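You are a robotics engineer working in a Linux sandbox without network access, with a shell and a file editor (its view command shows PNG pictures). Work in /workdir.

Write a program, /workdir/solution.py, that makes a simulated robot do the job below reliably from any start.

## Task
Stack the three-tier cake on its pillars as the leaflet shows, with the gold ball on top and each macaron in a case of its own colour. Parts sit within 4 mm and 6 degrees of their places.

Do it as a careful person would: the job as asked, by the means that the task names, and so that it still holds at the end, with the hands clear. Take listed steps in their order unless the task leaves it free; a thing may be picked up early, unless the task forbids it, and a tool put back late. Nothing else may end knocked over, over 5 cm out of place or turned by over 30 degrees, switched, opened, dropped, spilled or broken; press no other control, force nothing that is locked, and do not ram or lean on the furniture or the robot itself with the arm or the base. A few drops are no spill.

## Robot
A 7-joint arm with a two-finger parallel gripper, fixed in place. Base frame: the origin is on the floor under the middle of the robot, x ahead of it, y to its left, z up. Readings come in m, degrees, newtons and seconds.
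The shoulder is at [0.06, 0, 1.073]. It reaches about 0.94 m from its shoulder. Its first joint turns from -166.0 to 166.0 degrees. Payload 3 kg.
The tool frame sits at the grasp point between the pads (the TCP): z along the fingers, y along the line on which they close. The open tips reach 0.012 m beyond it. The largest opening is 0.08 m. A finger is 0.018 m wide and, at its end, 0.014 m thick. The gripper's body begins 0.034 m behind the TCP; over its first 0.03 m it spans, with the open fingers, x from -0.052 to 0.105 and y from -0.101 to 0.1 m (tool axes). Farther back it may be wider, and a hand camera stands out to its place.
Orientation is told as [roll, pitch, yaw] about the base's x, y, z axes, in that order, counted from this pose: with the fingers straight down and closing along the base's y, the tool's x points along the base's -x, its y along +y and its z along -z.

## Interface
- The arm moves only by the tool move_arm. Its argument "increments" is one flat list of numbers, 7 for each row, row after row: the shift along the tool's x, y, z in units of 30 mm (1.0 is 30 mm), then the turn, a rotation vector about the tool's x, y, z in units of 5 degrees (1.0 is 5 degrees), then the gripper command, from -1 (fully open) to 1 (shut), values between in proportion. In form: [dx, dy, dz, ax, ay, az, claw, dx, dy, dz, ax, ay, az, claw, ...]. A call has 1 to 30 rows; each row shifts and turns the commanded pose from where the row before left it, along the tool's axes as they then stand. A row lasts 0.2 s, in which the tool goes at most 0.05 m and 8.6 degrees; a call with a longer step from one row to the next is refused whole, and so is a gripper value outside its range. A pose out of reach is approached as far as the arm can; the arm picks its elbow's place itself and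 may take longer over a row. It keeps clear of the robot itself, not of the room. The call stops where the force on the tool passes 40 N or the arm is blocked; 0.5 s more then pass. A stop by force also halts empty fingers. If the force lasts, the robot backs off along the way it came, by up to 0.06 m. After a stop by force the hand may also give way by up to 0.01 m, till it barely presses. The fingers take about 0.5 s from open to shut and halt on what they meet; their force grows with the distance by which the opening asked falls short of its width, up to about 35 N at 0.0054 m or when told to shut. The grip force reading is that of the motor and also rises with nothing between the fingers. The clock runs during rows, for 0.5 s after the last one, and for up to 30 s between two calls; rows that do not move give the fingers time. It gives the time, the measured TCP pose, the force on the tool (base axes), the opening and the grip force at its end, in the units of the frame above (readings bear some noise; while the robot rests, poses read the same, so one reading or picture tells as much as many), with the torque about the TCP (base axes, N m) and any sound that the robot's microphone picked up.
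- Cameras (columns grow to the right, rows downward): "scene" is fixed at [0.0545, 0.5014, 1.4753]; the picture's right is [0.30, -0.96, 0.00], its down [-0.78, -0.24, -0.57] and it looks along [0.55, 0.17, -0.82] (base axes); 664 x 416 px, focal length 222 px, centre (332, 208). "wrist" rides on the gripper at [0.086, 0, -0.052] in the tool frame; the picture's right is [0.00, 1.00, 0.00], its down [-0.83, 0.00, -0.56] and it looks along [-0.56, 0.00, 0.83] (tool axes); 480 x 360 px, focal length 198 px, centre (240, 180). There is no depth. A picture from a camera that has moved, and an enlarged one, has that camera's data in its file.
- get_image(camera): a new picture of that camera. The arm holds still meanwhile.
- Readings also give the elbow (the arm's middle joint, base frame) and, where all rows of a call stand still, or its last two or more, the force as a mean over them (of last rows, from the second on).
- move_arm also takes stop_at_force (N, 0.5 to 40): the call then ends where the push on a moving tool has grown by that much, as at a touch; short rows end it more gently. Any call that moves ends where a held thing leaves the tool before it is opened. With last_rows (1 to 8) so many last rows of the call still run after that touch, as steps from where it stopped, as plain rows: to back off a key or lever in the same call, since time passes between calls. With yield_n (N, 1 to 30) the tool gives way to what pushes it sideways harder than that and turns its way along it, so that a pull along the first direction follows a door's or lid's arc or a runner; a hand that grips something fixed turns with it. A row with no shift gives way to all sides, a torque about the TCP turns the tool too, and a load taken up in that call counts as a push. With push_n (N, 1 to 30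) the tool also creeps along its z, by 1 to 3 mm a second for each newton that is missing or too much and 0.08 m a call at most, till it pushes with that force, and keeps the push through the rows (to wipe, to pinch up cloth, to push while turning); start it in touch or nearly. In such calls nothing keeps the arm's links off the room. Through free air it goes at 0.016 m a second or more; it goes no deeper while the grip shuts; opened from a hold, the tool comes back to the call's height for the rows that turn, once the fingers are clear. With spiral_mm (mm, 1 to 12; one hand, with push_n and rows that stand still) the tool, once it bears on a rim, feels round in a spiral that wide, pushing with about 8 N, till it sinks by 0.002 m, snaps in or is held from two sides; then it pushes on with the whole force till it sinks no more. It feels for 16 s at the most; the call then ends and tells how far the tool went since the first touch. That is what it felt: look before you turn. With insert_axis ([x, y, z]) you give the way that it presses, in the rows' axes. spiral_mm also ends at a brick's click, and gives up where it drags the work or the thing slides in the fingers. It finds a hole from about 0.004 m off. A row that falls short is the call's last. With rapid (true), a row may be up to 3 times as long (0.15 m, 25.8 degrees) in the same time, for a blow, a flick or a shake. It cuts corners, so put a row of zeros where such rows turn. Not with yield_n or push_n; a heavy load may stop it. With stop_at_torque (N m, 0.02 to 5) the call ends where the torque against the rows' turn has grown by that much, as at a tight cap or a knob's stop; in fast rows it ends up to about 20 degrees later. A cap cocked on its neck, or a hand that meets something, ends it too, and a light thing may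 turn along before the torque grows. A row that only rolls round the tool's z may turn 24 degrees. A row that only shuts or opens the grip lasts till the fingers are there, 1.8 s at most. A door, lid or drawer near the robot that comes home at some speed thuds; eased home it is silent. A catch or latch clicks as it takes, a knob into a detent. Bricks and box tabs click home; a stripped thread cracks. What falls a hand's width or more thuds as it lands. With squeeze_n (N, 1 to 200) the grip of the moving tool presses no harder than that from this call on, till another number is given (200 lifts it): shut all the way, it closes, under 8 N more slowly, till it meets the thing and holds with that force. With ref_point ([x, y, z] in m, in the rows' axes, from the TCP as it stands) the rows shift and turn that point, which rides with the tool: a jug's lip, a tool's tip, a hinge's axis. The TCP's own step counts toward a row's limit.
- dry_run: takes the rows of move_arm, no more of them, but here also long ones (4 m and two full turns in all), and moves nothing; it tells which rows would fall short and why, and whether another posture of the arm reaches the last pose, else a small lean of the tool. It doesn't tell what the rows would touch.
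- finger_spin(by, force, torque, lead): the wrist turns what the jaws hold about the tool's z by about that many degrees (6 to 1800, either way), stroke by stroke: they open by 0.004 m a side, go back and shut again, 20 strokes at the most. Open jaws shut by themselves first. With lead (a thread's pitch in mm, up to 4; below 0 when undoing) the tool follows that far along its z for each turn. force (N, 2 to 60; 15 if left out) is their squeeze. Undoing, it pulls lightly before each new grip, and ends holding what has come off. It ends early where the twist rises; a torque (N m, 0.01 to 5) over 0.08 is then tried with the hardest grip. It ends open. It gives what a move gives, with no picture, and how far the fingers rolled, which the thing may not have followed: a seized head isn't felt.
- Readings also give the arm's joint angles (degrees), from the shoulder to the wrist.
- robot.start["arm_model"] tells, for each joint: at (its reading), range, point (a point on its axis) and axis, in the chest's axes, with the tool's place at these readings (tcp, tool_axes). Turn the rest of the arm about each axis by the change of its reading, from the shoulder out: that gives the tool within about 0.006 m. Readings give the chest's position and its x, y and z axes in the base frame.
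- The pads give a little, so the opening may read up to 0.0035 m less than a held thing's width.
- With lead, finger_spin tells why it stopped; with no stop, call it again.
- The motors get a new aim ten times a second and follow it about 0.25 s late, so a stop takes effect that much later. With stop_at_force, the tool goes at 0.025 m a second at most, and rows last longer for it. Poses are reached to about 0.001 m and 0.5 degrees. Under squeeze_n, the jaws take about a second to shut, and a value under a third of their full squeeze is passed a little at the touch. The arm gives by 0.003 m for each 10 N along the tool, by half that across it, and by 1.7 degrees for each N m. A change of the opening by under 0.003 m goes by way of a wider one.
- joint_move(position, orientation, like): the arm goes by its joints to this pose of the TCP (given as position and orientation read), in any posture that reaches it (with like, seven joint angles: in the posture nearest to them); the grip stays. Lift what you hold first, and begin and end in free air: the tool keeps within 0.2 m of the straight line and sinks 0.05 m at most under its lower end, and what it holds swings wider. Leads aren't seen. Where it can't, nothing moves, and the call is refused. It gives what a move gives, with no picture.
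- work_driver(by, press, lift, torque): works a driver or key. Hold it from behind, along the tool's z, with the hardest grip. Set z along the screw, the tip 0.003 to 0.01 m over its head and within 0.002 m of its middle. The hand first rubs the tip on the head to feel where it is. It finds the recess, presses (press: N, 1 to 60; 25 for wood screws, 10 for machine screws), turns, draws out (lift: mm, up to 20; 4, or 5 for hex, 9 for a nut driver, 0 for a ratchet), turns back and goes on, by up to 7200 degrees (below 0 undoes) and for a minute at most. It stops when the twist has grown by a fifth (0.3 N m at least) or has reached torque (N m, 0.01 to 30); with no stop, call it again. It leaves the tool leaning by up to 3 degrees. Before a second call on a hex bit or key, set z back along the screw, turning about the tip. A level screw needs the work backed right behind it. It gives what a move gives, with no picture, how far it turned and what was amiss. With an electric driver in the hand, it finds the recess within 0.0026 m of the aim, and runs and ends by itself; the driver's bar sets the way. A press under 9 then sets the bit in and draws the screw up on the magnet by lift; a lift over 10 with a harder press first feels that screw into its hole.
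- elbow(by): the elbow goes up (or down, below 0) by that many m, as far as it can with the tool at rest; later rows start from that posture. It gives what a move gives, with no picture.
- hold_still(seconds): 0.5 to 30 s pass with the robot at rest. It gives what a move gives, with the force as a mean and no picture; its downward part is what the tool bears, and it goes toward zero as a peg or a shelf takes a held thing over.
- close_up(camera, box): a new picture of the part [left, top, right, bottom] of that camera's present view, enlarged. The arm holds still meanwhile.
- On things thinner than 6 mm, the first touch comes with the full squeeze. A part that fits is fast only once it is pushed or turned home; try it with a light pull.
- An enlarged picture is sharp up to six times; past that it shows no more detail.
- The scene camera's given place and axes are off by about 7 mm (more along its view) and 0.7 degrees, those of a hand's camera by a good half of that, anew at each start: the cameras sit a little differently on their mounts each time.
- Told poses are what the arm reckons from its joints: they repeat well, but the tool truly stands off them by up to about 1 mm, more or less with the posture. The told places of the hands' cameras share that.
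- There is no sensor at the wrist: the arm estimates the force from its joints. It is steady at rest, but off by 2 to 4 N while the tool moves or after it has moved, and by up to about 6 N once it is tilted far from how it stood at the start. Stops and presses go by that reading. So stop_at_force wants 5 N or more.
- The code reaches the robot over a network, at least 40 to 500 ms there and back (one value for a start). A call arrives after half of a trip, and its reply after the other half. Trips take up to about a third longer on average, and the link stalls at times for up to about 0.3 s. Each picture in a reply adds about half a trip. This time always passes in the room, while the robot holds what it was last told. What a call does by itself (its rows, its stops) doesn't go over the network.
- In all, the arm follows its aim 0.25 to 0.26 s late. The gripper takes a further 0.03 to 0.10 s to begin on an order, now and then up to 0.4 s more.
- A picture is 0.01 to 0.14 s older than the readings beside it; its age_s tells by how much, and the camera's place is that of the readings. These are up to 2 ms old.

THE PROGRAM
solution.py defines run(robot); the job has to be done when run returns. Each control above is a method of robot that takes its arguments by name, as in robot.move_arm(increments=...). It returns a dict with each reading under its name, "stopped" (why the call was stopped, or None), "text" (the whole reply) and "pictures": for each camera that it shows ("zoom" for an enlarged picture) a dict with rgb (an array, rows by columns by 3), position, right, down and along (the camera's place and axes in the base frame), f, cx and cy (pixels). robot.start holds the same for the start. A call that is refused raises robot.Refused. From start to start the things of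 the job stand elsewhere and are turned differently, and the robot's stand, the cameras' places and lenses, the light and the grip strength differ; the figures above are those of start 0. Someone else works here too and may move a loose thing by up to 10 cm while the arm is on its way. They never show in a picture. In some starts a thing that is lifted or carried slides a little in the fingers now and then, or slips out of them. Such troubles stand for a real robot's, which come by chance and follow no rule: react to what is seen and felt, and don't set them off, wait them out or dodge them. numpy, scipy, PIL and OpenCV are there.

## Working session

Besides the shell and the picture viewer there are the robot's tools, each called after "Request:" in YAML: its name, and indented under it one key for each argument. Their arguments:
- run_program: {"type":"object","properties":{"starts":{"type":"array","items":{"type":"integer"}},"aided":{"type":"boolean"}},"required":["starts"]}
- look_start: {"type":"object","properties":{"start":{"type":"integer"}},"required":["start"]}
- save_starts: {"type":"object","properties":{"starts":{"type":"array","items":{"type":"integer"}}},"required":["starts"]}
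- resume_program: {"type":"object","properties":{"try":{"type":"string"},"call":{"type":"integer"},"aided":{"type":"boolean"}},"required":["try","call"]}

Start 0 reads:
time_s: 0.0
position: [0.4405, -0.0338, 1.037]
orientation: [0.0, 0.0, -0.1]
ft_force: [0.0, 0.0, 0.0]
ft_torque: [0.0, 0.0, 0.0]
opening: 0.08
grip_force: 0.1
joint angles: [-4.2, -27.0, -0.9, 151.2, -0.5, 55.7, -4.6]
elbow: [-0.0101, 0.0039, 1.3919]
chest position: [0.0, -0.0, 1.073]
chest axes: [[1.0, 0.0, 0.0], [0.0, 1.0, 0.0], [0.0, 0.0, 1.0]]
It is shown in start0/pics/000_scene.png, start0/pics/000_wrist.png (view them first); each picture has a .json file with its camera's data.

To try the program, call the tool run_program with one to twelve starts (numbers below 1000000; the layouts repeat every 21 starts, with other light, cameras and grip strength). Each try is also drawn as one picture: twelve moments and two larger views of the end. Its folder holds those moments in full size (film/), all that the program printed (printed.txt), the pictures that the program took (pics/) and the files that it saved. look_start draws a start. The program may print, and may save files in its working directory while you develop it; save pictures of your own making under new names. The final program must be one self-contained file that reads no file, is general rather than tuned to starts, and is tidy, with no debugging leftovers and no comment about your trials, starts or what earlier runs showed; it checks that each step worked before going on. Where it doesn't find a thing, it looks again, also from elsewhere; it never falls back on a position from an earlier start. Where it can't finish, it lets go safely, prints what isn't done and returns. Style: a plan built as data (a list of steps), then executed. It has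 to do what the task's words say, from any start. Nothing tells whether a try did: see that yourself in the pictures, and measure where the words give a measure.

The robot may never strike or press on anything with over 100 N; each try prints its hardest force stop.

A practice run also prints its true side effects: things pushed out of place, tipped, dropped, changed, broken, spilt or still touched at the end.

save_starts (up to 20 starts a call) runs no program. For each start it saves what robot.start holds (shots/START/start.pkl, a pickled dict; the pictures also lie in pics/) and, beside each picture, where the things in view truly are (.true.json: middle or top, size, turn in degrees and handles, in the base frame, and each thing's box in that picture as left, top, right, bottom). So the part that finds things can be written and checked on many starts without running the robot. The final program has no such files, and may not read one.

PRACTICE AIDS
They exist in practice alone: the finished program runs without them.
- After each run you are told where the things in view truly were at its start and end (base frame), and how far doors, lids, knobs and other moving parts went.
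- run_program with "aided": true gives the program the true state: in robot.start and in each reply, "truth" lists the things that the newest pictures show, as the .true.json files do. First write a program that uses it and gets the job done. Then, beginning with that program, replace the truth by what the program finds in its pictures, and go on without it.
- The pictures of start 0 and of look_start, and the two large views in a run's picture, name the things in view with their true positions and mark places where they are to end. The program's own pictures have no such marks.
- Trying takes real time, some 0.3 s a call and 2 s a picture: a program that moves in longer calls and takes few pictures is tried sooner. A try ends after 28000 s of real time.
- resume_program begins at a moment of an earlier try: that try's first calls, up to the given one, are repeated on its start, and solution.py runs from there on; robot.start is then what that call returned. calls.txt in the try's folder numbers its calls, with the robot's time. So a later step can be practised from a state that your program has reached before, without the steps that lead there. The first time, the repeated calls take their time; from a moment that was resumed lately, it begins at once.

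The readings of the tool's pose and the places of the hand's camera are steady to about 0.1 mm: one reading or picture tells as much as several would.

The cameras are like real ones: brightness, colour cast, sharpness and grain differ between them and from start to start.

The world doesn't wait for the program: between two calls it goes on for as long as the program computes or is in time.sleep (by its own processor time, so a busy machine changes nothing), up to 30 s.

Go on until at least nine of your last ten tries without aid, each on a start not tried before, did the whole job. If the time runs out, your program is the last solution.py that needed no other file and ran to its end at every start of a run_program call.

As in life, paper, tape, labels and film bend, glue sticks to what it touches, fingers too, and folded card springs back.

```bash
cd /workdir; ls -laR . | head -50; cat start0/pics/*.json; nproc; python3 -c "import cv2, numpy, scipy; print(cv2.__version__, numpy.__version__, scipy.__version__)"
```

```text
.:
total 16
drwxr-xr-x  4 agent agent 4096 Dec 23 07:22 .
drwxr-xr-x 22 root  root  4096 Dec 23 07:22 ..
drwxr-xr-x  2 agent agent 4096 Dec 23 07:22 pics
drwxr-xr-x  3 agent agent 4096 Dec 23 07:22 start0

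./pics:
total 8
drwxr-xr-x 2 agent agent 4096 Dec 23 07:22 .
drwxr-xr-x 4 agent agent 4096 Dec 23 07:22 ..

./start0:
total 12
drwxr-xr-x 3 agent agent 4096 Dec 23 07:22 .
drwxr-xr-x 4 agent agent 4096 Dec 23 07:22 ..
drwxr-xr-x 2 agent agent 4096 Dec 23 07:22 pics

./start0/pics:
total 636
drwxr-xr-x 2 agent agent   4096 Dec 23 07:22 .
drwxr-xr-x 3 agent agent   4096 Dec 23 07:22 ..
-rw-r--r-- 1 agent agent    197 Jan  1  1970 000_scene.json
-rw-r--r-- 1 agent agent 376306 Jan  1  1970 000_scene.png
-rw-r--r-- 1 agent agent    197 Jan  1  1970 000_wrist.json
-rw-r--r-- 1 agent agent 254205 Jan  1  1970 000_wrist.png
{"position": [0.0545, 0.5014, 1.4753], "right": [0.2955, -0.9554, 0.0], "down": [-0.7833, -0.2423, -0.5724], "along": [0.5469, 0.1691, -0.8199], "f": 222.5, "cx": 332.0, "cy": 208.0, "age_s": 0.04}{"position": [0.3538, -0.0331, 1.0892], "right": [0.0005, 1.0, -0.0012], "down": [0.8274, 0.0003, 0.5616], "along": [0.5616, -0.0013, -0.8274], "f": 198.1, "cx": 240.0, "cy": 180.0, "age_s": 0.041}2
4.12.0 2.3.5 1.16.1
```

View /workdir/start0/pics/000_scene.png

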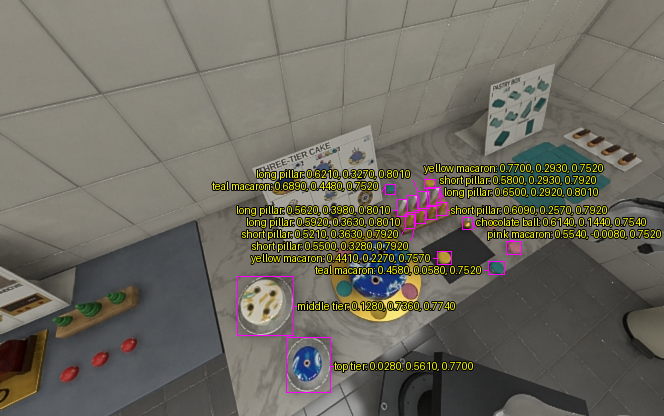

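View /workdir/start0/pics/000_wrist.png

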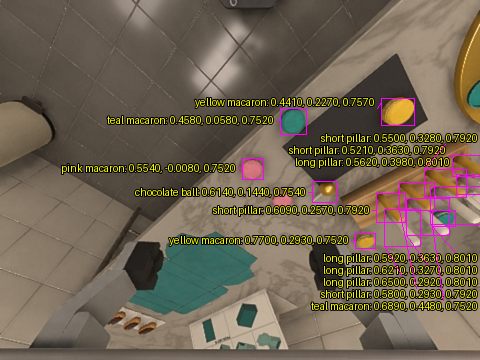

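Request:
save_starts:
  starts: [0,1,2,3,4,5,6,7,8,9]

```text
shots/0: start.pkl, pics/000_scene.true.json, pics/000_wrist.true.json
shots/1: start.pkl, pics/000_scene.true.json, pics/000_wrist.true.json
shots/2: start.pkl, pics/000_scene.true.json, pics/000_wrist.true.json
shots/3: start.pkl, pics/000_scene.true.json, pics/000_wrist.true.json
shots/4: start.pkl, pics/000_scene.true.json, pics/000_wrist.true.json
shots/5: start.pkl, pics/000_scene.true.json, pics/000_wrist.true.json
shots/6: start.pkl, pics/000_scene.true.json, pics/000_wrist.true.json
shots/7: start.pkl, pics/000_scene.true.json, pics/000_wrist.true.json
shots/8: start.pkl, pics/000_scene.true.json, pics/000_wrist.true.json
shots/9: start.pkl, pics/000_scene.true.json, pics/000_wrist.true.json
```

```bash
cd /workdir; ls -R shots/0; cat shots/0/pics/000_scene.true.json; echo; cat shots/0/pics/000_wrist.true.json; python3 -c "
import pickle
d=pickle.load(open('shots/0/start.pkl','rb'))
for k,v in d.items():
    if k!='pictures': print(k,':',v)
print(d['pictures']['scene'].keys())
"
```

```text
shots/0:
pics
start.pkl

shots/0/pics:
000_scene.json
000_scene.png
000_scene.true.json
000_wrist.json
000_wrist.png
000_wrist.true.json
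{"time_s": 0.0, "things": [{"name": "middle tier", "centre": [0.128, 0.736, 0.774], "size": [0.164, 0.164, 0.068], "yaw": -84.0, "tilt": 0, "foot_top_z": [0.74, 0.808], "box": [237, 276, 293, 335]}, {"name": "top tier", "centre": [0.028, 0.561, 0.77], "size": [0.116, 0.116, 0.06], "yaw": -46.0, "tilt": 0, "foot_top_z": [0.74, 0.8], "box": [286, 337, 330, 392]}, {"name": "long pillar", "centre": [0.562, 0.398, 0.801], "size": [0.016, 0.016, 0.11], "yaw": 130.0, "tilt": 0, "foot_top_z": [0.746, 0.856], "box": [397, 199, 407, 216]}, {"name": "long pillar", "centre": [0.592, 0.363, 0.801], "size": [0.016, 0.016, 0.11], "yaw": 130.0, "tilt": 0, "foot_top_z": [0.746, 0.856], "box": [407, 195, 418, 212]}, {"name": "long pillar", "centre": [0.621, 0.327, 0.801], "size": [0.016, 0.016, 0.11], "yaw": 130.0, "tilt": 0, "foot_top_z": [0.746, 0.856], "box": [417, 191, 429, 208]}, {"name": "long pillar", "centre": [0.65, 0.292, 0.801], "size": [0.016, 0.016, 0.11], "yaw": 130.0, "tilt": 0, "foot_top_z": [0.746, 0.856], "box": [427, 187, 440, 205]}, {"name": "short pillar", "centre": [0.521, 0.363, 0.792], "size": [0.014, 0.014, 0.092], "yaw": 130.0, "tilt": 0, "foot_top_z": [0.746, 0.838], "box": [405, 214, 414, 228]}, {"name": "short pillar", "centre": [0.55, 0.328, 0.792], "size": [0.014, 0.014, 0.092], "yaw": 130.0, "tilt": 0, "foot_top_z": [0.746, 0.838], "box": [415, 210, 425, 223]}, {"name": "short pillar", "centre": [0.58, 0.293, 0.792], "size": [0.014, 0.014, 0.092], "yaw": 130.0, "tilt": 0, "foot_top_z": [0.746, 0.838], "box": [426, 206, 436, 219]}, {"name": "short pillar", "centre": [0.609, 0.257, 0.792], "size": [0.014, 0.014, 0.092], "yaw": 130.0, "tilt": 0, "foot_top_z": [0.746, 0.838], "box": [436, 202, 447, 215]}, {"name": "chocolate ball", "centre": [0.614, 0.144, 0.754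], "size": [0.032, 0.032, 0.072], "yaw": -108.0, "tilt": 70, "foot_top_z": [0.726, 0.781], "box": [462, 217, 472, 229]}, {"name": "teal macaron", "centre": [0.689, 0.448, 0.752], "size": [0.041, 0.041, 0.024], "yaw": 0.0, "tilt": 0, "foot_top_z": [0.74, 0.764], "box": [385, 184, 395, 194]}, {"name": "yellow macaron", "centre": [0.441, 0.227, 0.757], "size": [0.041, 0.041, 0.024], "yaw": -146.0, "tilt": 0, "foot_top_z": [0.745, 0.769], "box": [437, 251, 451, 264]}, {"name": "pink macaron", "centre": [0.554, -0.008, 0.752], "size": [0.041, 0.041, 0.024], "yaw": -42.0, "tilt": 0, "foot_top_z": [0.74, 0.764], "box": [506, 241, 521, 254]}, {"name": "teal macaron", "centre": [0.458, 0.058, 0.752], "size": [0.041, 0.041, 0.024], "yaw": -159.0, "tilt": 0, "foot_top_z": [0.74, 0.764], "box": [488, 261, 504, 274]}, {"name": "yellow macaron", "centre": [0.77, 0.293, 0.752], "size": [0.041, 0.041, 0.024], "yaw": -140.0, "tilt": 0, "foot_top_z": [0.74, 0.764], "box": [424, 179, 435, 188]}]}
{"time_s": 0.0, "things": [{"name": "middle tier", "centre": [0.128, 0.736, 0.774], "size": [0.164, 0.164, 0.068], "yaw": -84.0, "tilt": 0, "foot_top_z": [0.74, 0.808]}, {"name": "top tier", "centre": [0.028, 0.561, 0.77], "size": [0.116, 0.116, 0.06], "yaw": -46.0, "tilt": 0, "foot_top_z": [0.74, 0.8]}, {"name": "long pillar", "centre": [0.562, 0.398, 0.801], "size": [0.016, 0.016, 0.11], "yaw": 130.0, "tilt": 0, "foot_top_z": [0.746, 0.856], "box": [456, 174, 480, 194]}, {"name": "long pillar", "centre": [0.592, 0.363, 0.801], "size": [0.016, 0.016, 0.11], "yaw": 130.0, "tilt": 0, "foot_top_z": [0.746, 0.856], "box": [430, 186, 480, 224]}, {"name": "long pillar", "centre": [0.621, 0.327, 0.801], "size": [0.016, 0.016, 0.11], "yaw": 130.0, "tilt": 0, "foot_top_z": [0.746, 0.856], "box": [406, 198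, 449, 235]}, {"name": "long pillar", "centre": [0.65, 0.292, 0.801], "size": [0.016, 0.016, 0.11], "yaw": 130.0, "tilt": 0, "foot_top_z": [0.746, 0.856], "box": [384, 209, 420, 246]}, {"name": "short pillar", "centre": [0.521, 0.363, 0.792], "size": [0.014, 0.014, 0.092], "yaw": 130.0, "tilt": 0, "foot_top_z": [0.746, 0.838], "box": [452, 155, 480, 176]}, {"name": "short pillar", "centre": [0.55, 0.328, 0.792], "size": [0.014, 0.014, 0.092], "yaw": 130.0, "tilt": 0, "foot_top_z": [0.746, 0.838], "box": [424, 169, 466, 197]}, {"name": "short pillar", "centre": [0.58, 0.293, 0.792], "size": [0.014, 0.014, 0.092], "yaw": 130.0, "tilt": 0, "foot_top_z": [0.746, 0.838], "box": [399, 182, 434, 210]}, {"name": "short pillar", "centre": [0.609, 0.257, 0.792], "size": [0.014, 0.014, 0.092], "yaw": 130.0, "tilt": 0, "foot_top_z": [0.746, 0.838], "box": [376, 193, 405, 222]}, {"name": "chocolate ball", "centre": [0.614, 0.144, 0.754], "size": [0.032, 0.032, 0.072], "yaw": -108.0, "tilt": 70, "foot_top_z": [0.726, 0.781], "box": [312, 181, 336, 202]}, {"name": "teal macaron", "centre": [0.689, 0.448, 0.752], "size": [0.041, 0.041, 0.024], "yaw": 0.0, "tilt": 0, "foot_top_z": [0.74, 0.764], "box": [432, 210, 455, 226]}, {"name": "yellow macaron", "centre": [0.441, 0.227, 0.757], "size": [0.041, 0.041, 0.024], "yaw": -146.0, "tilt": 0, "foot_top_z": [0.745, 0.769], "box": [381, 98, 414, 125]}, {"name": "pink macaron", "centre": [0.554, -0.008, 0.752], "size": [0.041, 0.041, 0.024], "yaw": -42.0, "tilt": 0, "foot_top_z": [0.74, 0.764], "box": [242, 158, 263, 179]}, {"name": "teal macaron", "centre": [0.458, 0.058, 0.752], "size": [0.041, 0.041, 0.024], "yaw": -159.0, "tilt": 0, "foot_top_z": [0.74, 0.764], "box": [280, 108, 306, 134]}, {"name": "yellow macaron", "centre": [0.77, 0.293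, 0.752], "size": [0.041, 0.041, 0.024], "yaw": -140.0, "tilt": 0, "foot_top_z": [0.74, 0.764], "box": [355, 233, 375, 248]}]}stopped : None
text : time_s: 0.0
position: [0.4405, -0.0338, 1.037]
orientation: [0.0, 0.0, -0.1]
ft_force: [0.0, 0.0, 0.0]
ft_torque: [0.0, 0.0, 0.0]
opening: 0.08
grip_force: 0.1
joint angles: [-4.2, -27.0, -0.9, 151.2, -0.5, 55.7, -4.6]
elbow: [-0.0101, 0.0039, 1.3919]
chest position: [0.0, -0.0, 1.073]
chest axes: [[1.0, 0.0, 0.0], [0.0, 1.0, 0.0], [0.0, 0.0, 1.0]]
time_s : 0.0
position : [0.4405, -0.0338, 1.037]
orientation : [0.0, 0.0, -0.1]
ft_force : [0.0, 0.0, 0.0]
ft_torque : [0.0, 0.0, 0.0]
opening : 0.08
grip_force : 0.1
joint angles : [-4.2, -27.0, -0.9, 151.2, -0.5, 55.7, -4.6]
elbow : [-0.0101, 0.0039, 1.3919]
chest position : [0.0, -0.0, 1.073]
chest axes : [[1.0, 0.0, 0.0], [0.0, 1.0, 0.0], [0.0, 0.0, 1.0]]
arm_model : {'at': [-4.19, -26.96, -0.87, 151.25, -0.46, 55.72, -4.65], 'range': [[-164.0, 164.0], [-99.0, 99.0], [-164.0, 164.0], [6.0, 174.0], [-164.0, 164.0], [-33.0, 179.0], [-209.0, 119.0]], 'point': [[0.06, 0.0, 0.0], [0.06, 0.0, 0.0], [-0.0829, 0.0105, 0.2816], [-0.0097, 0.0038, 0.3191], [0.3528, -0.0267, 0.1709], [0.3528, -0.0267, 0.1709], [0.4405, -0.0339, 0.0639]], 'axis': [[0.0, 0.0, 1.0], [0.0731, 0.9973, 0.0], [-0.4522, 0.0332, 0.8913], [0.0867, 0.9962, 0.0069], [0.8235, -0.0677, -0.5633], [0.0821, 0.9966, 0.0002], [0.0, 0.0002, -1.0]], 'slides': [False, False, False, False, False, False, False], 'tcp': [0.4405, -0.0338, -0.0361], 'tool_axes': [[-1.0, 0.0011, 0.0], [0.0011, 1.0, 0.0002], [0.0, 0.0002, -1.0]]}
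dict_keys(['position', 'right', 'down', 'along', 'f', 'cx', 'cy', 'age_s', 'rgb'])
```

```bash
cd /workdir; python3 -c "
import pickle,cv2,numpy as np
ims=[]
for s in range(10):
    d=pickle.load(open(f'shots/{s}/start.pkl','rb'))
    print(s,d['position'],d['orientation'],d['pictures']['scene']['position'],d['pictures']['scene']['along'],d['pictures']['scene']['f'],d['pictures']['wrist']['f'],d['pictures']['scene']['rgb'].shape)
    ims.append(d['pictures']['scene']['rgb'][:,:,::-1])
cv2.imwrite('/tmp/a.png',np.vstack([np.hstack(ims[i:i+2]) for i in range(0,6,2)]))
cv2.imwrite('/tmp/b.png',np.vstack([np.hstack(ims[i:i+2]) for i in range(6,10,2)]))
cv2.imwrite('/tmp/c.png',cv2.resize(ims[0][100:400,220:560],None,fx=4,fy=4,interpolation=cv2.INTER_CUBIC))
"
```

```text
0 [0.4405, -0.0338, 1.037] [0.0, 0.0, -0.1] [0.0545 0.5014 1.4753] [ 0.5469  0.1691 -0.8199] 222.5 198.1 (416, 664, 3)
1 [0.2244, 0.3022, 1.042] [0.0, 0.0, 0.0] [0.219  0.4993 1.4739] [-0.129  -0.082  -0.9882] 234.5 198.1 (416, 664, 3)
2 [0.053, 0.481, 1.073] [0.0, 0.0, 0.0] [ 0.398  -0.4934  1.4777] [-0.2458  0.8149 -0.5249] 268.5 198.1 (416, 664, 3)
3 [0.4451, 0.1927, 1.0203] [0.1, 0.0, -0.2] [ 0.4002 -0.6421  1.3199] [ 0.0232  0.9647 -0.2624] 299.8 198.1 (416, 664, 3)
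4 [0.3861, 0.4054, 1.0168] [0.0, 0.0, 0.0] [ 0.2201 -0.4947  1.4759] [ 0.0195  0.6575 -0.7532] 313.1 198.1 (416, 664, 3)
5 [0.31, 0.4661, 1.1007] [0.1, 0.0, 0.0] [ 0.4032 -0.4945  1.4769] [ 0.3989  0.6716 -0.6243] 301.3 198.1 (416, 664, 3)
6 [0.1398, 0.4384, 1.0151] [-0.1, 0.0, 0.1] [ 0.4031 -0.4952  1.4762] [ 0.3879  0.5965 -0.7027] 247.3 198.1 (416, 664, 3)
7 [0.1409, 0.4089, 1.0837] [0.0, 0.0, 0.1] [ 0.4047 -0.645   1.3176] [ 0.5808  0.6136 -0.5349] 222.5 198.1 (416, 664, 3)
8 [0.4671, 0.0192, 1.0187] [0.0, 0.0, 0.0] [0.3995 0.4977 1.4742] [-0.0578 -0.2847 -0.9569] 259.5 198.1 (416, 664, 3)
9 [0.4062, 0.2661, 1.0251] [0.0, -0.1, 0.1] [0.0517 0.4988 1.4741] [ 0.2053 -0.1521 -0.9668] 254.3 198.1 (416, 664, 3)
```

View /tmp/a.png

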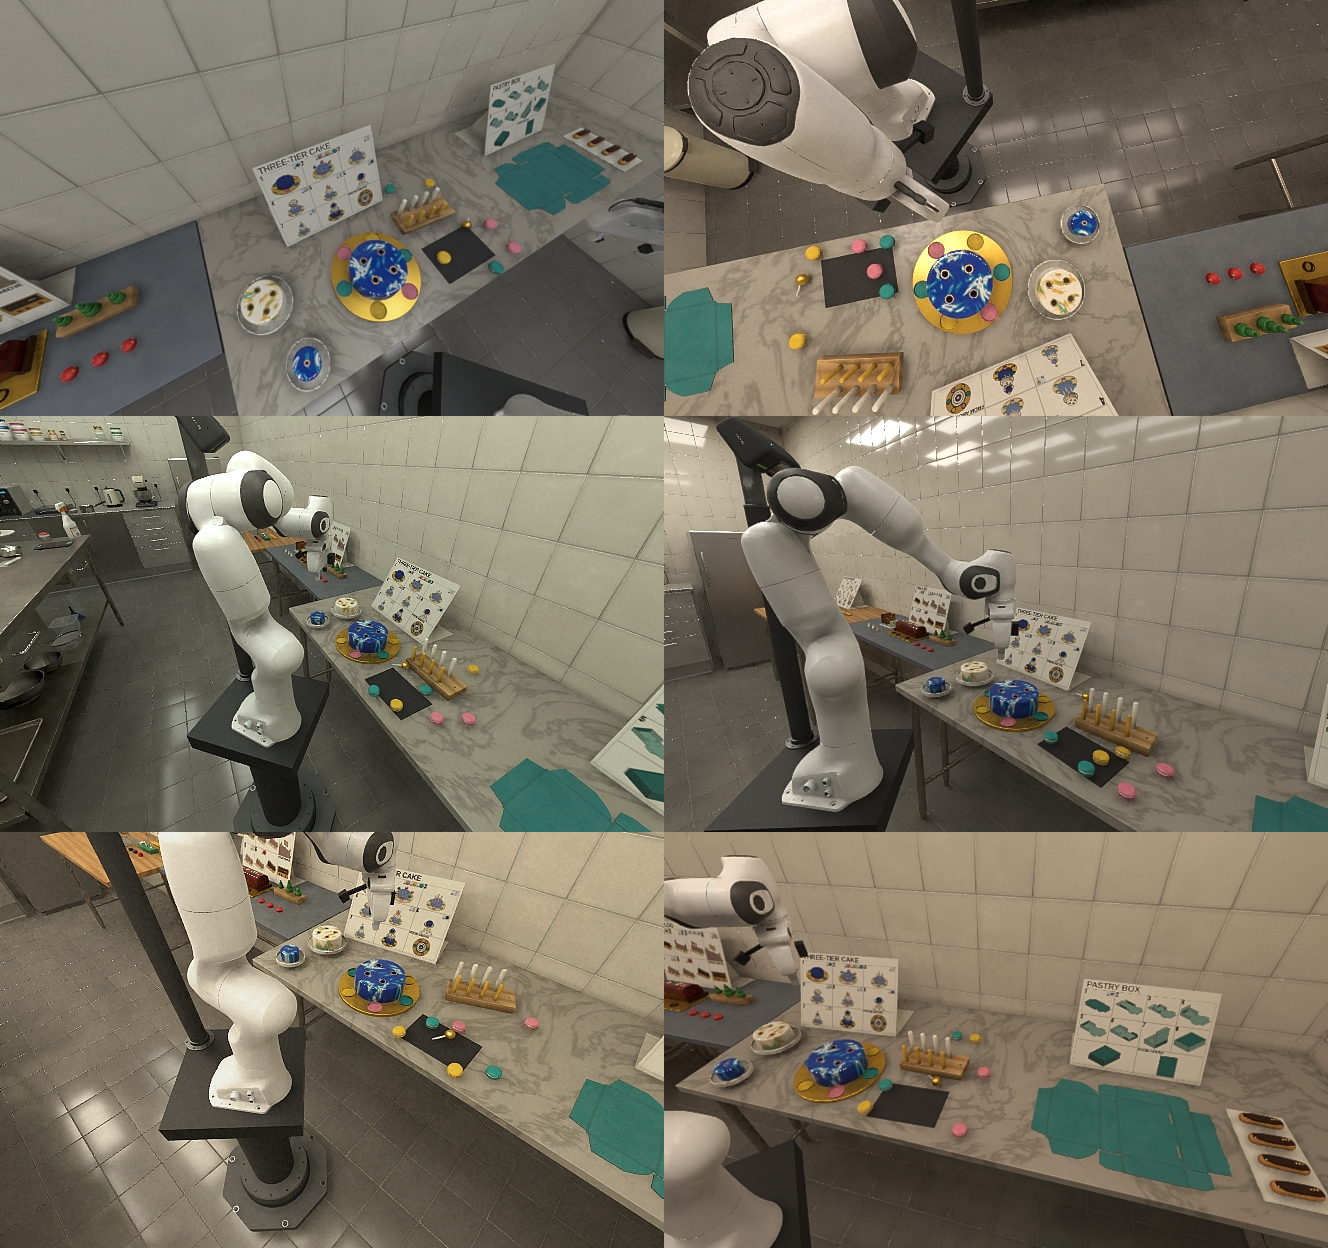

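View /tmp/c.png

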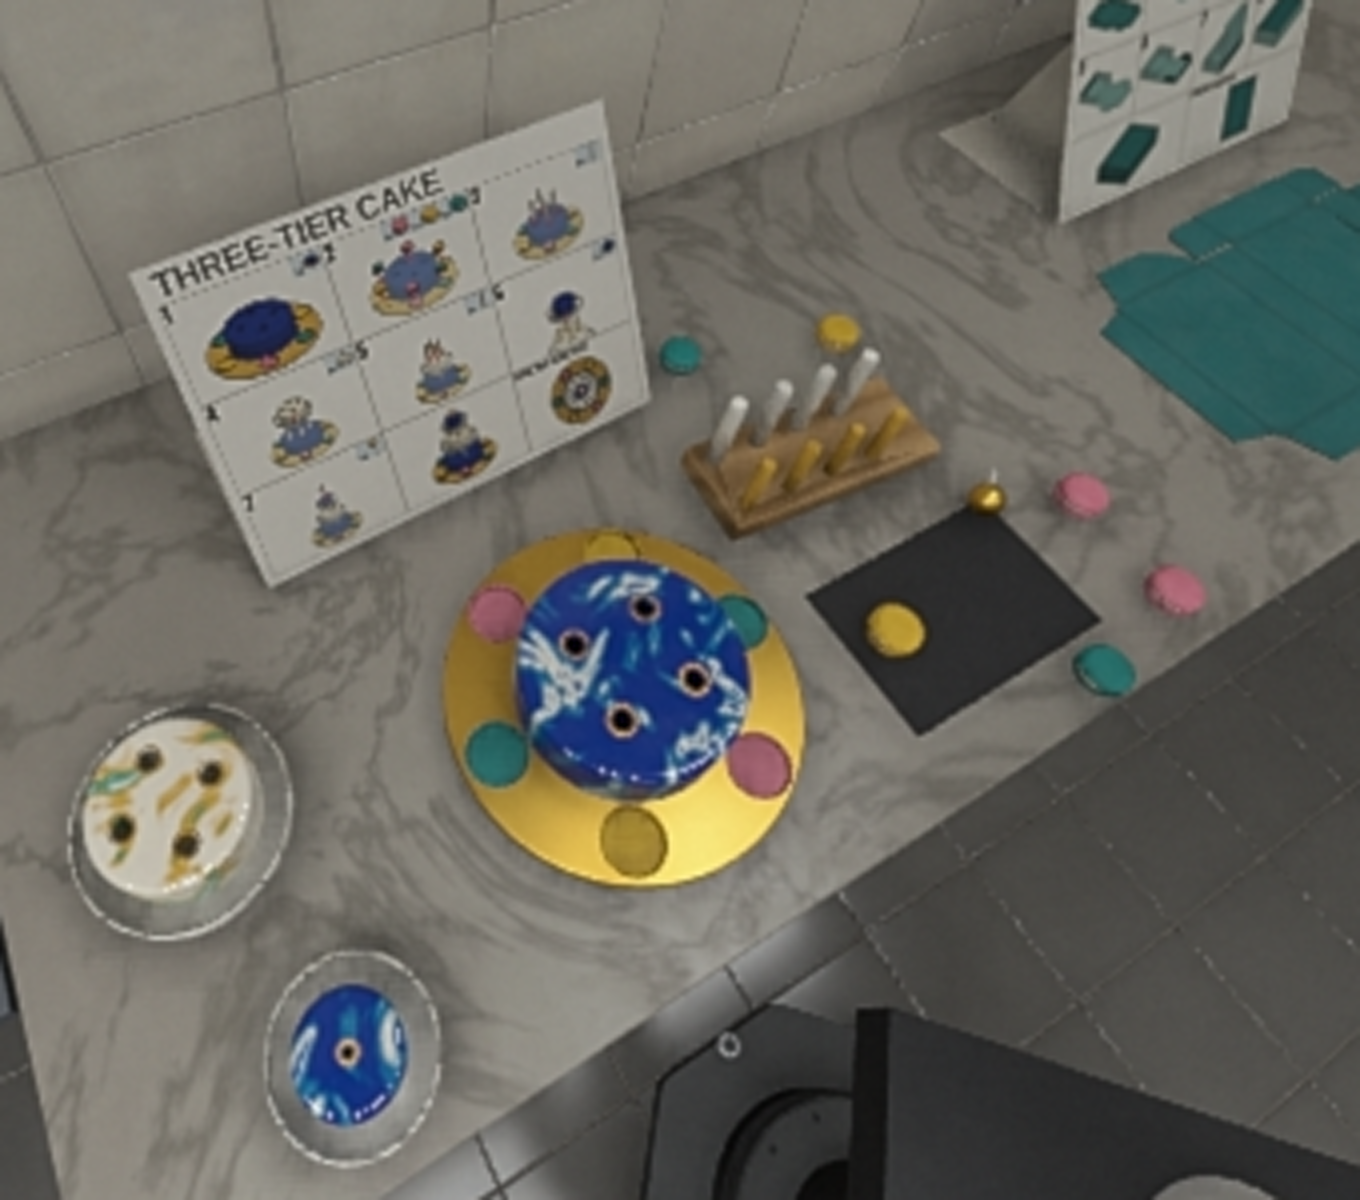

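```bash
cd /workdir; cat > solution.py <<'E'
import numpy as np, cv2
def run(robot):
    for n,b in enumerate([[330,185,435,275],[220,230,320,290],[300,250,400,320],[405,260,505,345]]):
        r=robot.close_up(camera='scene',box=b)
        print(r['text'], r['pictures']['zoom']['rgb'].shape)
    print([ (t['name'],t['centre']) for t in robot.start['truth']] if isinstance(robot.start['truth'],list) else robot.start['truth'])
    print(dir(robot))
E
```

```text
(no output)
```

Request:
run_program:
  starts: [3]
  aided: true

```text
start 3: the program ran to its end; ended at 1 s after 4 calls; force stops 0; side effects: none; picture: runs/002_start3/film.png
truly, at the start (base frame, m): middle tier middle [0.351, 0.565, 0.774], turned -59.0 degrees; top tier middle [0.202, 0.453, 0.77], turned -130.0 degrees; long pillar middle [0.755, 0.245, 0.801], turned 137.0 degrees; long pillar middle [0.789, 0.214, 0.801], turned 137.0 degrees; long pillar middle [0.822, 0.183, 0.801], turned 137.0 degrees; long pillar middle [0.856, 0.152, 0.801], turned 137.0 degrees; short pillar middle [0.718, 0.206, 0.792], turned 137.0 degrees; short pillar middle [0.752, 0.175, 0.792], turned 137.0 degrees; short pillar middle [0.786, 0.143, 0.792], turned 137.0 degrees; short pillar middle [0.819, 0.112, 0.792], turned 137.0 degrees; chocolate ball middle [0.776, 0.393, 0.751], turned 27.0 degrees; teal macaron middle [0.595, 0.13, 0.757], turned -176.0 degrees; yellow macaron middle [0.782, 0.056, 0.756], turned 50.0 degrees; pink macaron middle [0.734, -0.074, 0.752], turned 120.0 degrees; teal macaron middle [0.659, -0.002, 0.757], turned -162.0 degrees; yellow macaron middle [0.713, 0.038, 0.757], turned 127.0 degrees
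truly, at the end (base frame, m): middle tier middle [0.351, 0.565, 0.774], turned -59.0 degrees; top tier middle [0.202, 0.453, 0.77], turned -130.0 degrees; long pillar middle [0.755, 0.245, 0.801], turned 137.0 degrees; long pillar middle [0.789, 0.214, 0.801], turned 137.0 degrees; long pillar middle [0.822, 0.183, 0.801], turned 137.0 degrees; long pillar middle [0.856, 0.152, 0.801], turned 137.0 degrees; short pillar middle [0.718, 0.206, 0.792], turned 137.0 degrees; short pillar middle [0.752, 0.175, 0.792], turned 137.0 degrees; short pillar middle [0.786, 0.143, 0.792], turned 137.0 degrees; short pillar middle [0.819, 0.112, 0.792], turned 137.0 degrees; chocolate ball middle [0.776, 0.393, 0.751], turned 27.0 degrees; teal macaron middle [0.595, 0.13, 0.757], turned -176.0 degrees; yellow macaron middle [0.782, 0.056, 0.756], turned 50.0 degrees; pink macaron middle [0.734, -0.074, 0.752], turned 120.0 degrees; teal macaron middle [0.659, -0.002, 0.757], turned -162.0 degrees; yellow macaron middle [0.713, 0.038, 0.757], turned 127.0 degrees
4.62 times; it has an f, cx and cy of its own (416, 664, 3)
6.64 times; it has an f, cx and cy of its own (416, 664, 3)
5.94 times; it has an f, cx and cy of its own (416, 664, 3)
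4.89 times; it has an f, cx and cy of its own (416, 664, 3)
[('middle tier', [0.351, 0.565, 0.774]), ('top tier', [0.202, 0.453, 0.77]), ('long pillar', [0.755, 0.245, 0.801]), ('long pillar', [0.789, 0.214, 0.801]), ('long pillar', [0.822, 0.183, 0.801]), ('long pillar', [0.856, 0.152, 0.801]), ('short pillar', [0.718, 0.206, 0.792]), ('short pillar', [0.752, 0.175, 0.792]), ('short pillar', [0.786, 0.143, 0.792]), ('short pillar', [0.819, 0.112, 0.792]), ('chocolate ball', [0.776, 0.393, 0.751]), ('teal macaron', [0.595, 0.13, 0.757]), ('yellow macaron', [0.782, 0.056, 0.756]), ('pink macaron', [0.734, -0.074, 0.752]), ('teal macaron', [0.659, -0.002, 0.757]), ('yellow macaron', [0.713, 0.038, 0.757])]
['Refused', '__class__', '__delattr__', '__dict__', '__dir__', '__doc__', '__eq__', '__firstlineno__', '__format__', '__ge__', '__getattr__', '__getattribute__', '__getstate__', '__gt__', '__hash__', '__init__', '__init_subclass__', '__le__', '__lt__', '__module__', '__ne__', '__new__', '__reduce__', '__reduce_ex__', '__repr__', '__setattr__', '__sizeof__', '__static_attributes__', '__str__', '__subclasshook__', '__weakref__', '_answer', '_n', 'start']
```

```bash
cd /workdir; ls -R runs/002_start3; cat runs/002_start3/calls.txt; python3 -c "
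import cv2,glob,numpy as np
f=sorted(glob.glob('runs/002_start3/pics/*zoom*.png'));print(f)
i=[cv2.imread(x) for x in f]
cv2.imwrite('/tmp/a.png',np.vstack([np.hstack(i[:2]),np.hstack(i[2:])]))
cv2.imwrite('/tmp/b.png',cv2.resize(i[0],None,fx=2.4,fy=2.4,interpolation=cv2.INTER_CUBIC))
"
```

```text
runs/002_start3:
calls.txt
film
film.png
pics
printed.txt
solution.py

runs/002_start3/film:
00_0s.png
01_0s.png
02_0s.png
03_0s.png
04_0s.png
05_0s.png
06_1s.png
07_1s.png
08_1s.png
09_1s.png
10_1s.png
11_1s.png

runs/002_start3/pics:
000_scene.json
000_scene.png
000_wrist.json
000_wrist.png
001_zoom.json
001_zoom.png
002_zoom.json
002_zoom.png
003_zoom.json
003_zoom.png
004_zoom.json
004_zoom.png
1 0.1 s close_up
2 0.3 s close_up
3 0.6 s close_up
4 0.8 s close_up
['runs/002_start3/pics/001_zoom.png', 'runs/002_start3/pics/002_zoom.png', 'runs/002_start3/pics/003_zoom.png', 'runs/002_start3/pics/004_zoom.png']
```

View /tmp/a.png

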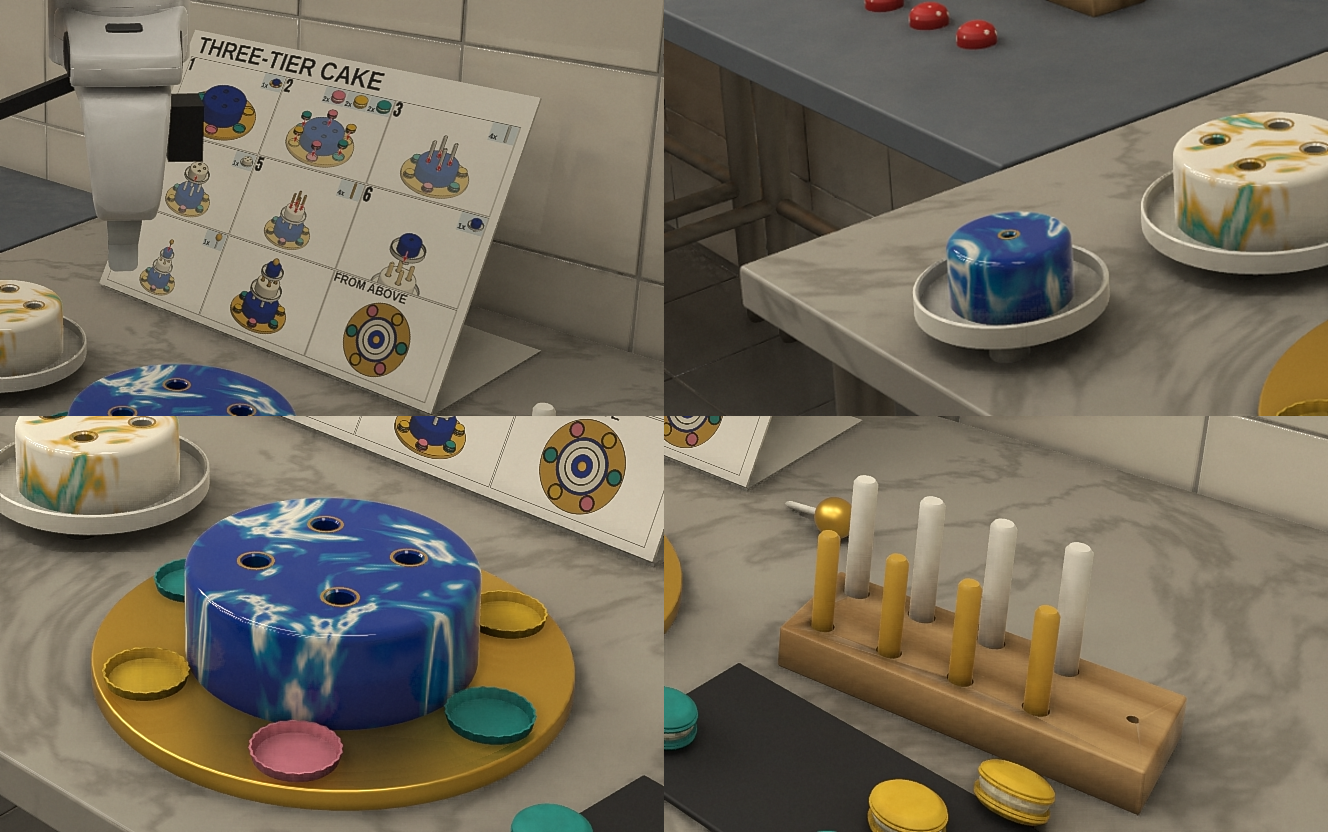

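View /workdir/runs/002_start3/film.png

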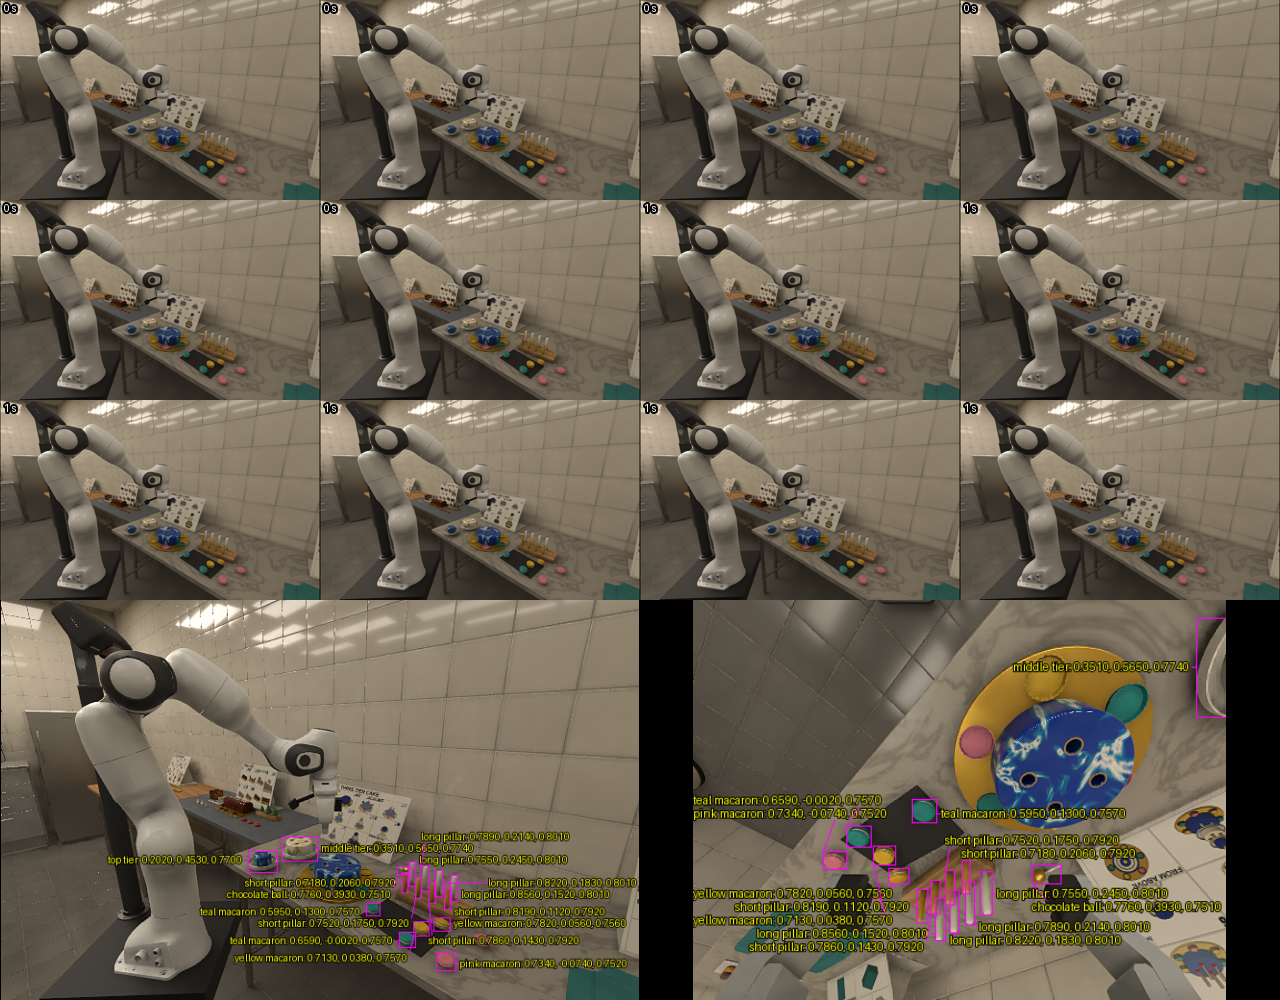

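```bash
mkdir -p /workdir/dev; cd /workdir; cat > dev/base.py <<'E'
import numpy as np, cv2, time
from scipy.spatial.transform import Rotation as Rot
R0=np.diag([-1.,1.,-1.])
def rot(axis,deg):
    a=np.array(axis,float); return Rot.from_rotvec(a/np.linalg.norm(a)*np.radians(deg)).as_matrix()
def ori2R(o): return Rot.from_euler('xyz',o,degrees=True).as_matrix()@R0
def R2ori(R): return Rot.from_matrix(R@R0).as_euler('xyz',degrees=True)
def down(yaw,pitch=0,roll=0): return rot([0,0,1],yaw)@R0@rot([0,1,0],pitch)@rot([1,0,0],roll)
class Arm:
    def __init__(s,robot):
        s.r=robot; s.last=robot.start; s.claw=-1.; s.upd(robot.start)
    def upd(s,r):
        s.last=r
        if 'position' in r:
            s.p=np.array(r['position']); s.R=ori2R(r['orientation'])
        return r
    def rows(s,p0,Ra,p,R,step=.04,turn=7.5):
        rv=Rot.from_matrix(Ra.T@R).as_rotvec()
        n=int(max(1,np.ceil(np.linalg.norm(p-p0)/step),np.ceil(np.degrees(np.linalg.norm(rv))/turn)))
        out=[]
        for i in range(n):
            Ri=Ra@Rot.from_rotvec(rv*i/n).as_matrix()
            out.append(list(Ri.T@(p-p0)/n/.03)+list(np.degrees(rv)/n/5)+[s.claw])
        return out
    def go(s,p,R=None,step=.04,turn=7.5,**kw):
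        R=s.R if R is None else R
        rows=s.rows(s.p,s.R,np.array(p,float),R,step,turn)
        for i in range(0,len(rows),30):
            t=time.time()
            r=s.upd(s.r.move_arm(increments=[float(x) for row in rows[i:i+30] for x in row],**kw))
            if r['stopped']: break
        print('go',np.round(p,4),'err mm',np.round((s.p-p)*1e3,1),'deg',round(np.degrees(Rot.from_matrix(s.R.T@R).magnitude()),2),r['stopped'],'F',r['ft_force'],'T',r['ft_torque'],'op',r['opening'],r['grip_force'],'q',r['joint angles'],'t',r['time_s'])
        return r
    def grip(s,w,n=1,**kw):
        s.claw=float(np.clip(1-w/.04,-1,1))
        r=s.upd(s.r.move_arm(increments=[0,0,0,0,0,0,s.claw]*n,**kw)); print('grip',w,r['opening'],r['grip_force'],r['ft_force'],r['stopped']); return r
    def look(s,cam='wrist'):
        return s.r.get_image(camera=cam)['pictures'][cam]
    def zoom(s,c,P,half,cam='wrist'):
        u=proj(c,P); d=(np.array(P)-c['position'])@np.array(c['along']); h=half*c['f']/d
        H,W=c['rgb'].shape[:2]
        b=[max(0,u[0]-h*W/H),max(0,u[1]-h),min(W,u[0]+h*W/H),min(H,u[1]+h)]
        return s.r.close_up(camera=cam,box=[int(round(x)) for x in b])['pictures']['zoom']
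def proj(c,P):
    d=np.array(P,float)-c['position']; z=d@np.array(c['along'])
    return np.stack([c['cx']+c['f']*(d@np.array(c['right']))/z,c['cy']+c['f']*(d@np.array(c['down']))/z],-1)
def truth(r,name): return [t for t in r['truth'] if name in t['name']]
E
cat dev/base.py > solution.py; cat >> solution.py <<'E'
def run(robot):
    a=Arm(robot)
    r=a.go([.42,.05,.95],down(0)); print(r['text'], r['pictures'].keys())
    c=a.look('scene'); a.zoom(c,a.p+[0,0,.06],.12,'scene')
    a.go([.42,.05,.95],down(90))
    c=a.look('scene'); a.zoom(c,a.p+[0,0,.06],.12,'scene')
    a.go([.55,.42,1.0],down(50,-25))
    c=a.look()
    for b in [[120,120,240,210],[240,120,360,210],[120,200,240,290],[240,200,360,290]]:
        r=robot.close_up(camera='wrist',box=b); print(r['text'],{k:v for k,v in r['pictures']['zoom'].items() if k!='rgb'})
E
```

```text
(no output)
```

Request:
run_program:
  starts: [3]
  aided: true

```text
start 3: the program ran to its end; ended at 10 s after 12 calls; force stops 0; side effects: none; picture: runs/003_start3/film.png
truly, at the start (base frame, m): middle tier middle [0.351, 0.565, 0.774], turned -59.0 degrees; top tier middle [0.202, 0.453, 0.77], turned -130.0 degrees; long pillar middle [0.755, 0.245, 0.801], turned 137.0 degrees; long pillar middle [0.789, 0.214, 0.801], turned 137.0 degrees; long pillar middle [0.822, 0.183, 0.801], turned 137.0 degrees; long pillar middle [0.856, 0.152, 0.801], turned 137.0 degrees; short pillar middle [0.718, 0.206, 0.792], turned 137.0 degrees; short pillar middle [0.752, 0.175, 0.792], turned 137.0 degrees; short pillar middle [0.786, 0.143, 0.792], turned 137.0 degrees; short pillar middle [0.819, 0.112, 0.792], turned 137.0 degrees; chocolate ball middle [0.776, 0.393, 0.751], turned 27.0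 degrees; teal macaron middle [0.595, 0.13, 0.757], turned -176.0 degrees; yellow macaron middle [0.782, 0.056, 0.756], turned 50.0 degrees; pink macaron middle [0.734, -0.074, 0.752], turned 120.0 degrees; teal macaron middle [0.659, -0.002, 0.757], turned -162.0 degrees; yellow macaron middle [0.713, 0.038, 0.757], turned 127.0 degrees
truly, at the end (base frame, m): middle tier middle [0.351, 0.565, 0.774], turned -59.0 degrees; top tier middle [0.202, 0.453, 0.77], turned -130.0 degrees; long pillar middle [0.755, 0.245, 0.801], turned 137.0 degrees; long pillar middle [0.789, 0.214, 0.801], turned 137.0 degrees; long pillar middle [0.822, 0.183, 0.801], turned 137.0 degrees; long pillar middle [0.856, 0.152, 0.801], turned 137.0 degrees; short pillar middle [0.718, 0.206, 0.792], turned 137.0 degrees; short pillar middle [0.752, 0.175, 0.792], turned 137.0 degrees; short pillar middle [0.786, 0.143, 0.792], turned 137.0 degrees; short pillar middle [0.819, 0.112, 0.792], turned 137.0 degrees; chocolate ball middle [0.776, 0.393, 0.751], turned 27.0 degrees; teal macaron middle [0.595, 0.13, 0.757], turned -176.0 degrees; yellow macaron middle [0.782, 0.056, 0.756], turned 50.0 degrees; pink macaron middle [0.734, -0.074, 0.752], turned 120.0 degrees; teal macaron middle [0.659, -0.002, 0.757], turned -162.0 degrees; yellow macaron middle [0.713, 0.038, 0.757], turned 127.0 degrees
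go [0.42 0.05 0.95] err mm [-0.5  0.  -0.4] deg 0.22 None F [1.2, -0.2, 0.6] T [0.07, 0.19, 0.26] op 0.08 0.1 q [17.1, -21.0, -10.1, 160.7, -5.3, 40.1, 11.7] t 1.6
time_s: 1.6
position: [0.4195, 0.05, 0.9496]
orientation: [0.2, 0.0, -0.1]
ft_force: [1.2, -0.2, 0.6]
ft_torque: [0.07, 0.19, 0.26]
opening: 0.08
grip_force: 0.1
joint angles: [17.1, -21.0, -10.1, 160.7, -5.3, 40.1, 11.7]
elbow: [0.0279, -0.025, 1.397]
joints allow a turn about the tool's z of: [150.0, -260.0]
chest position: [-0.0002, 0.0, 1.073]
chest axes: [[1.0, 0.0, 0.0], [0.0, 1.0, 0.0], [0.0, 0.0, 1.0]] dict_keys([])
go [0.42 0.05 0.95] err mm [-0.1  0.2  0.3] deg 0.14 None F [-0.7, -0.1, -0.1] T [0.15, -0.05, 0.15] op 0.08 0.0 q [30.8, -22.6, -25.0, 160.3, -14.3, 41.3, -71.7] t 5.3
go [0.55 0.42 1.  ] err mm [ 0.2  0.6 -0.7] deg 0.32 None F [3.2, 1.1, 0.4] T [-0.17, 0.22, 0.19] op 0.08 0.1 q [54.6, 13.1, -13.9, 121.5, 17.8, 22.2, -23.4] t 8.5
4.00 times; it has an f, cx and cy of its own {'position': array([0.4861, 0.3435, 1.01  ]), 'right': array([-7.666e-01,  6.421e-01, -5.000e-04]), 'down': array([0.329 , 0.3935, 0.8584]), 'along': array([ 0.5513,  0.6579, -0.513 ]), 'f': 792.4, 'cx': 480.0, 'cy': 240.0, 'age_s': 0.124}
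4.00 times; it has an f, cx and cy of its own {'position': array([0.4862, 0.3434, 1.01  ]), 'right': array([-7.667e-01,  6.420e-01, -6.000e-04]), 'down': array([0.3289, 0.3935, 0.8585]), 'along': array([ 0.5513,  0.658 , -0.5129]), 'f': 792.4, 'cx': 0.0, 'cy': 240.0, 'age_s': 0.107}
4.00 times; it has an f, cx and cy of its own {'position': array([0.4862, 0.3433, 1.01  ]), 'right': array([-7.667e-01,  6.420e-01, -6.000e-04]), 'down': array([0.3289, 0.3935, 0.8585]), 'along': array([ 0.5514,  0.6579, -0.5129]), 'f': 792.4, 'cx': 480.0, 'cy': -80.0, 'age_s': 0.113}
4.00 times; it has an f, cx and cy of its own {'position': array([0.4862, 0.3433, 1.0101]), 'right': array([-7.667e-01,  6.420e-01, -6.000e-04]), 'down': array([0.3289, 0.3935, 0.8585]), 'along': array([ 0.5514,  0.6579, -0.5129]), 'f': 792.4, 'cx': 0.0, 'cy': -80.0, 'age_s': 0.1}
```

```bash
cd /workdir; ls runs/003_start3/pics; cat > dev/mont.py <<'E'
import cv2,sys,numpy as np
def mont(files,out,cols=2,scale=1.0,label=True):
    ims=[cv2.imread(f) if isinstance(f,str) else f for f in files]
    ims=[cv2.resize(i,None,fx=scale,fy=scale,interpolation=cv2.INTER_CUBIC if scale>1 else cv2.INTER_AREA) for i in ims]
    h=max(i.shape[0] for i in ims); w=max(i.shape[1] for i in ims)
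    rows=(len(ims)+cols-1)//cols
    M=np.zeros((rows*h,cols*w,3),np.uint8)
    for k,i in enumerate(ims):
        if label and isinstance(files[k],str):
            cv2.putText(i,files[k].split('/')[-1][:-4],(3,12),0,.4,(0,255,255),1)
        M[k//cols*h:k//cols*h+i.shape[0],k%cols*w:k%cols*w+i.shape[1]]=i
    cv2.imwrite(out,M)
if __name__=='__main__':
    mont(sys.argv[4:],sys.argv[1],int(sys.argv[2]),float(sys.argv[3]))
E
python3 dev/mont.py /tmp/a.png 2 1 runs/003_start3/pics/00[1-6]*zoom.png; python3 dev/mont.py /tmp/b.png 2 1.4 $(ls runs/003_start3/pics/*zoom.png | tail -4)
```

```text
000_scene.json
000_scene.png
000_wrist.json
000_wrist.png
002_scene.json
002_scene.png
003_zoom.json
003_zoom.png
005_scene.json
005_scene.png
006_zoom.json
006_zoom.png
008_wrist.json
008_wrist.png
009_zoom.json
009_zoom.png
010_zoom.json
010_zoom.png
011_zoom.json
011_zoom.png
012_zoom.json
012_zoom.png
```

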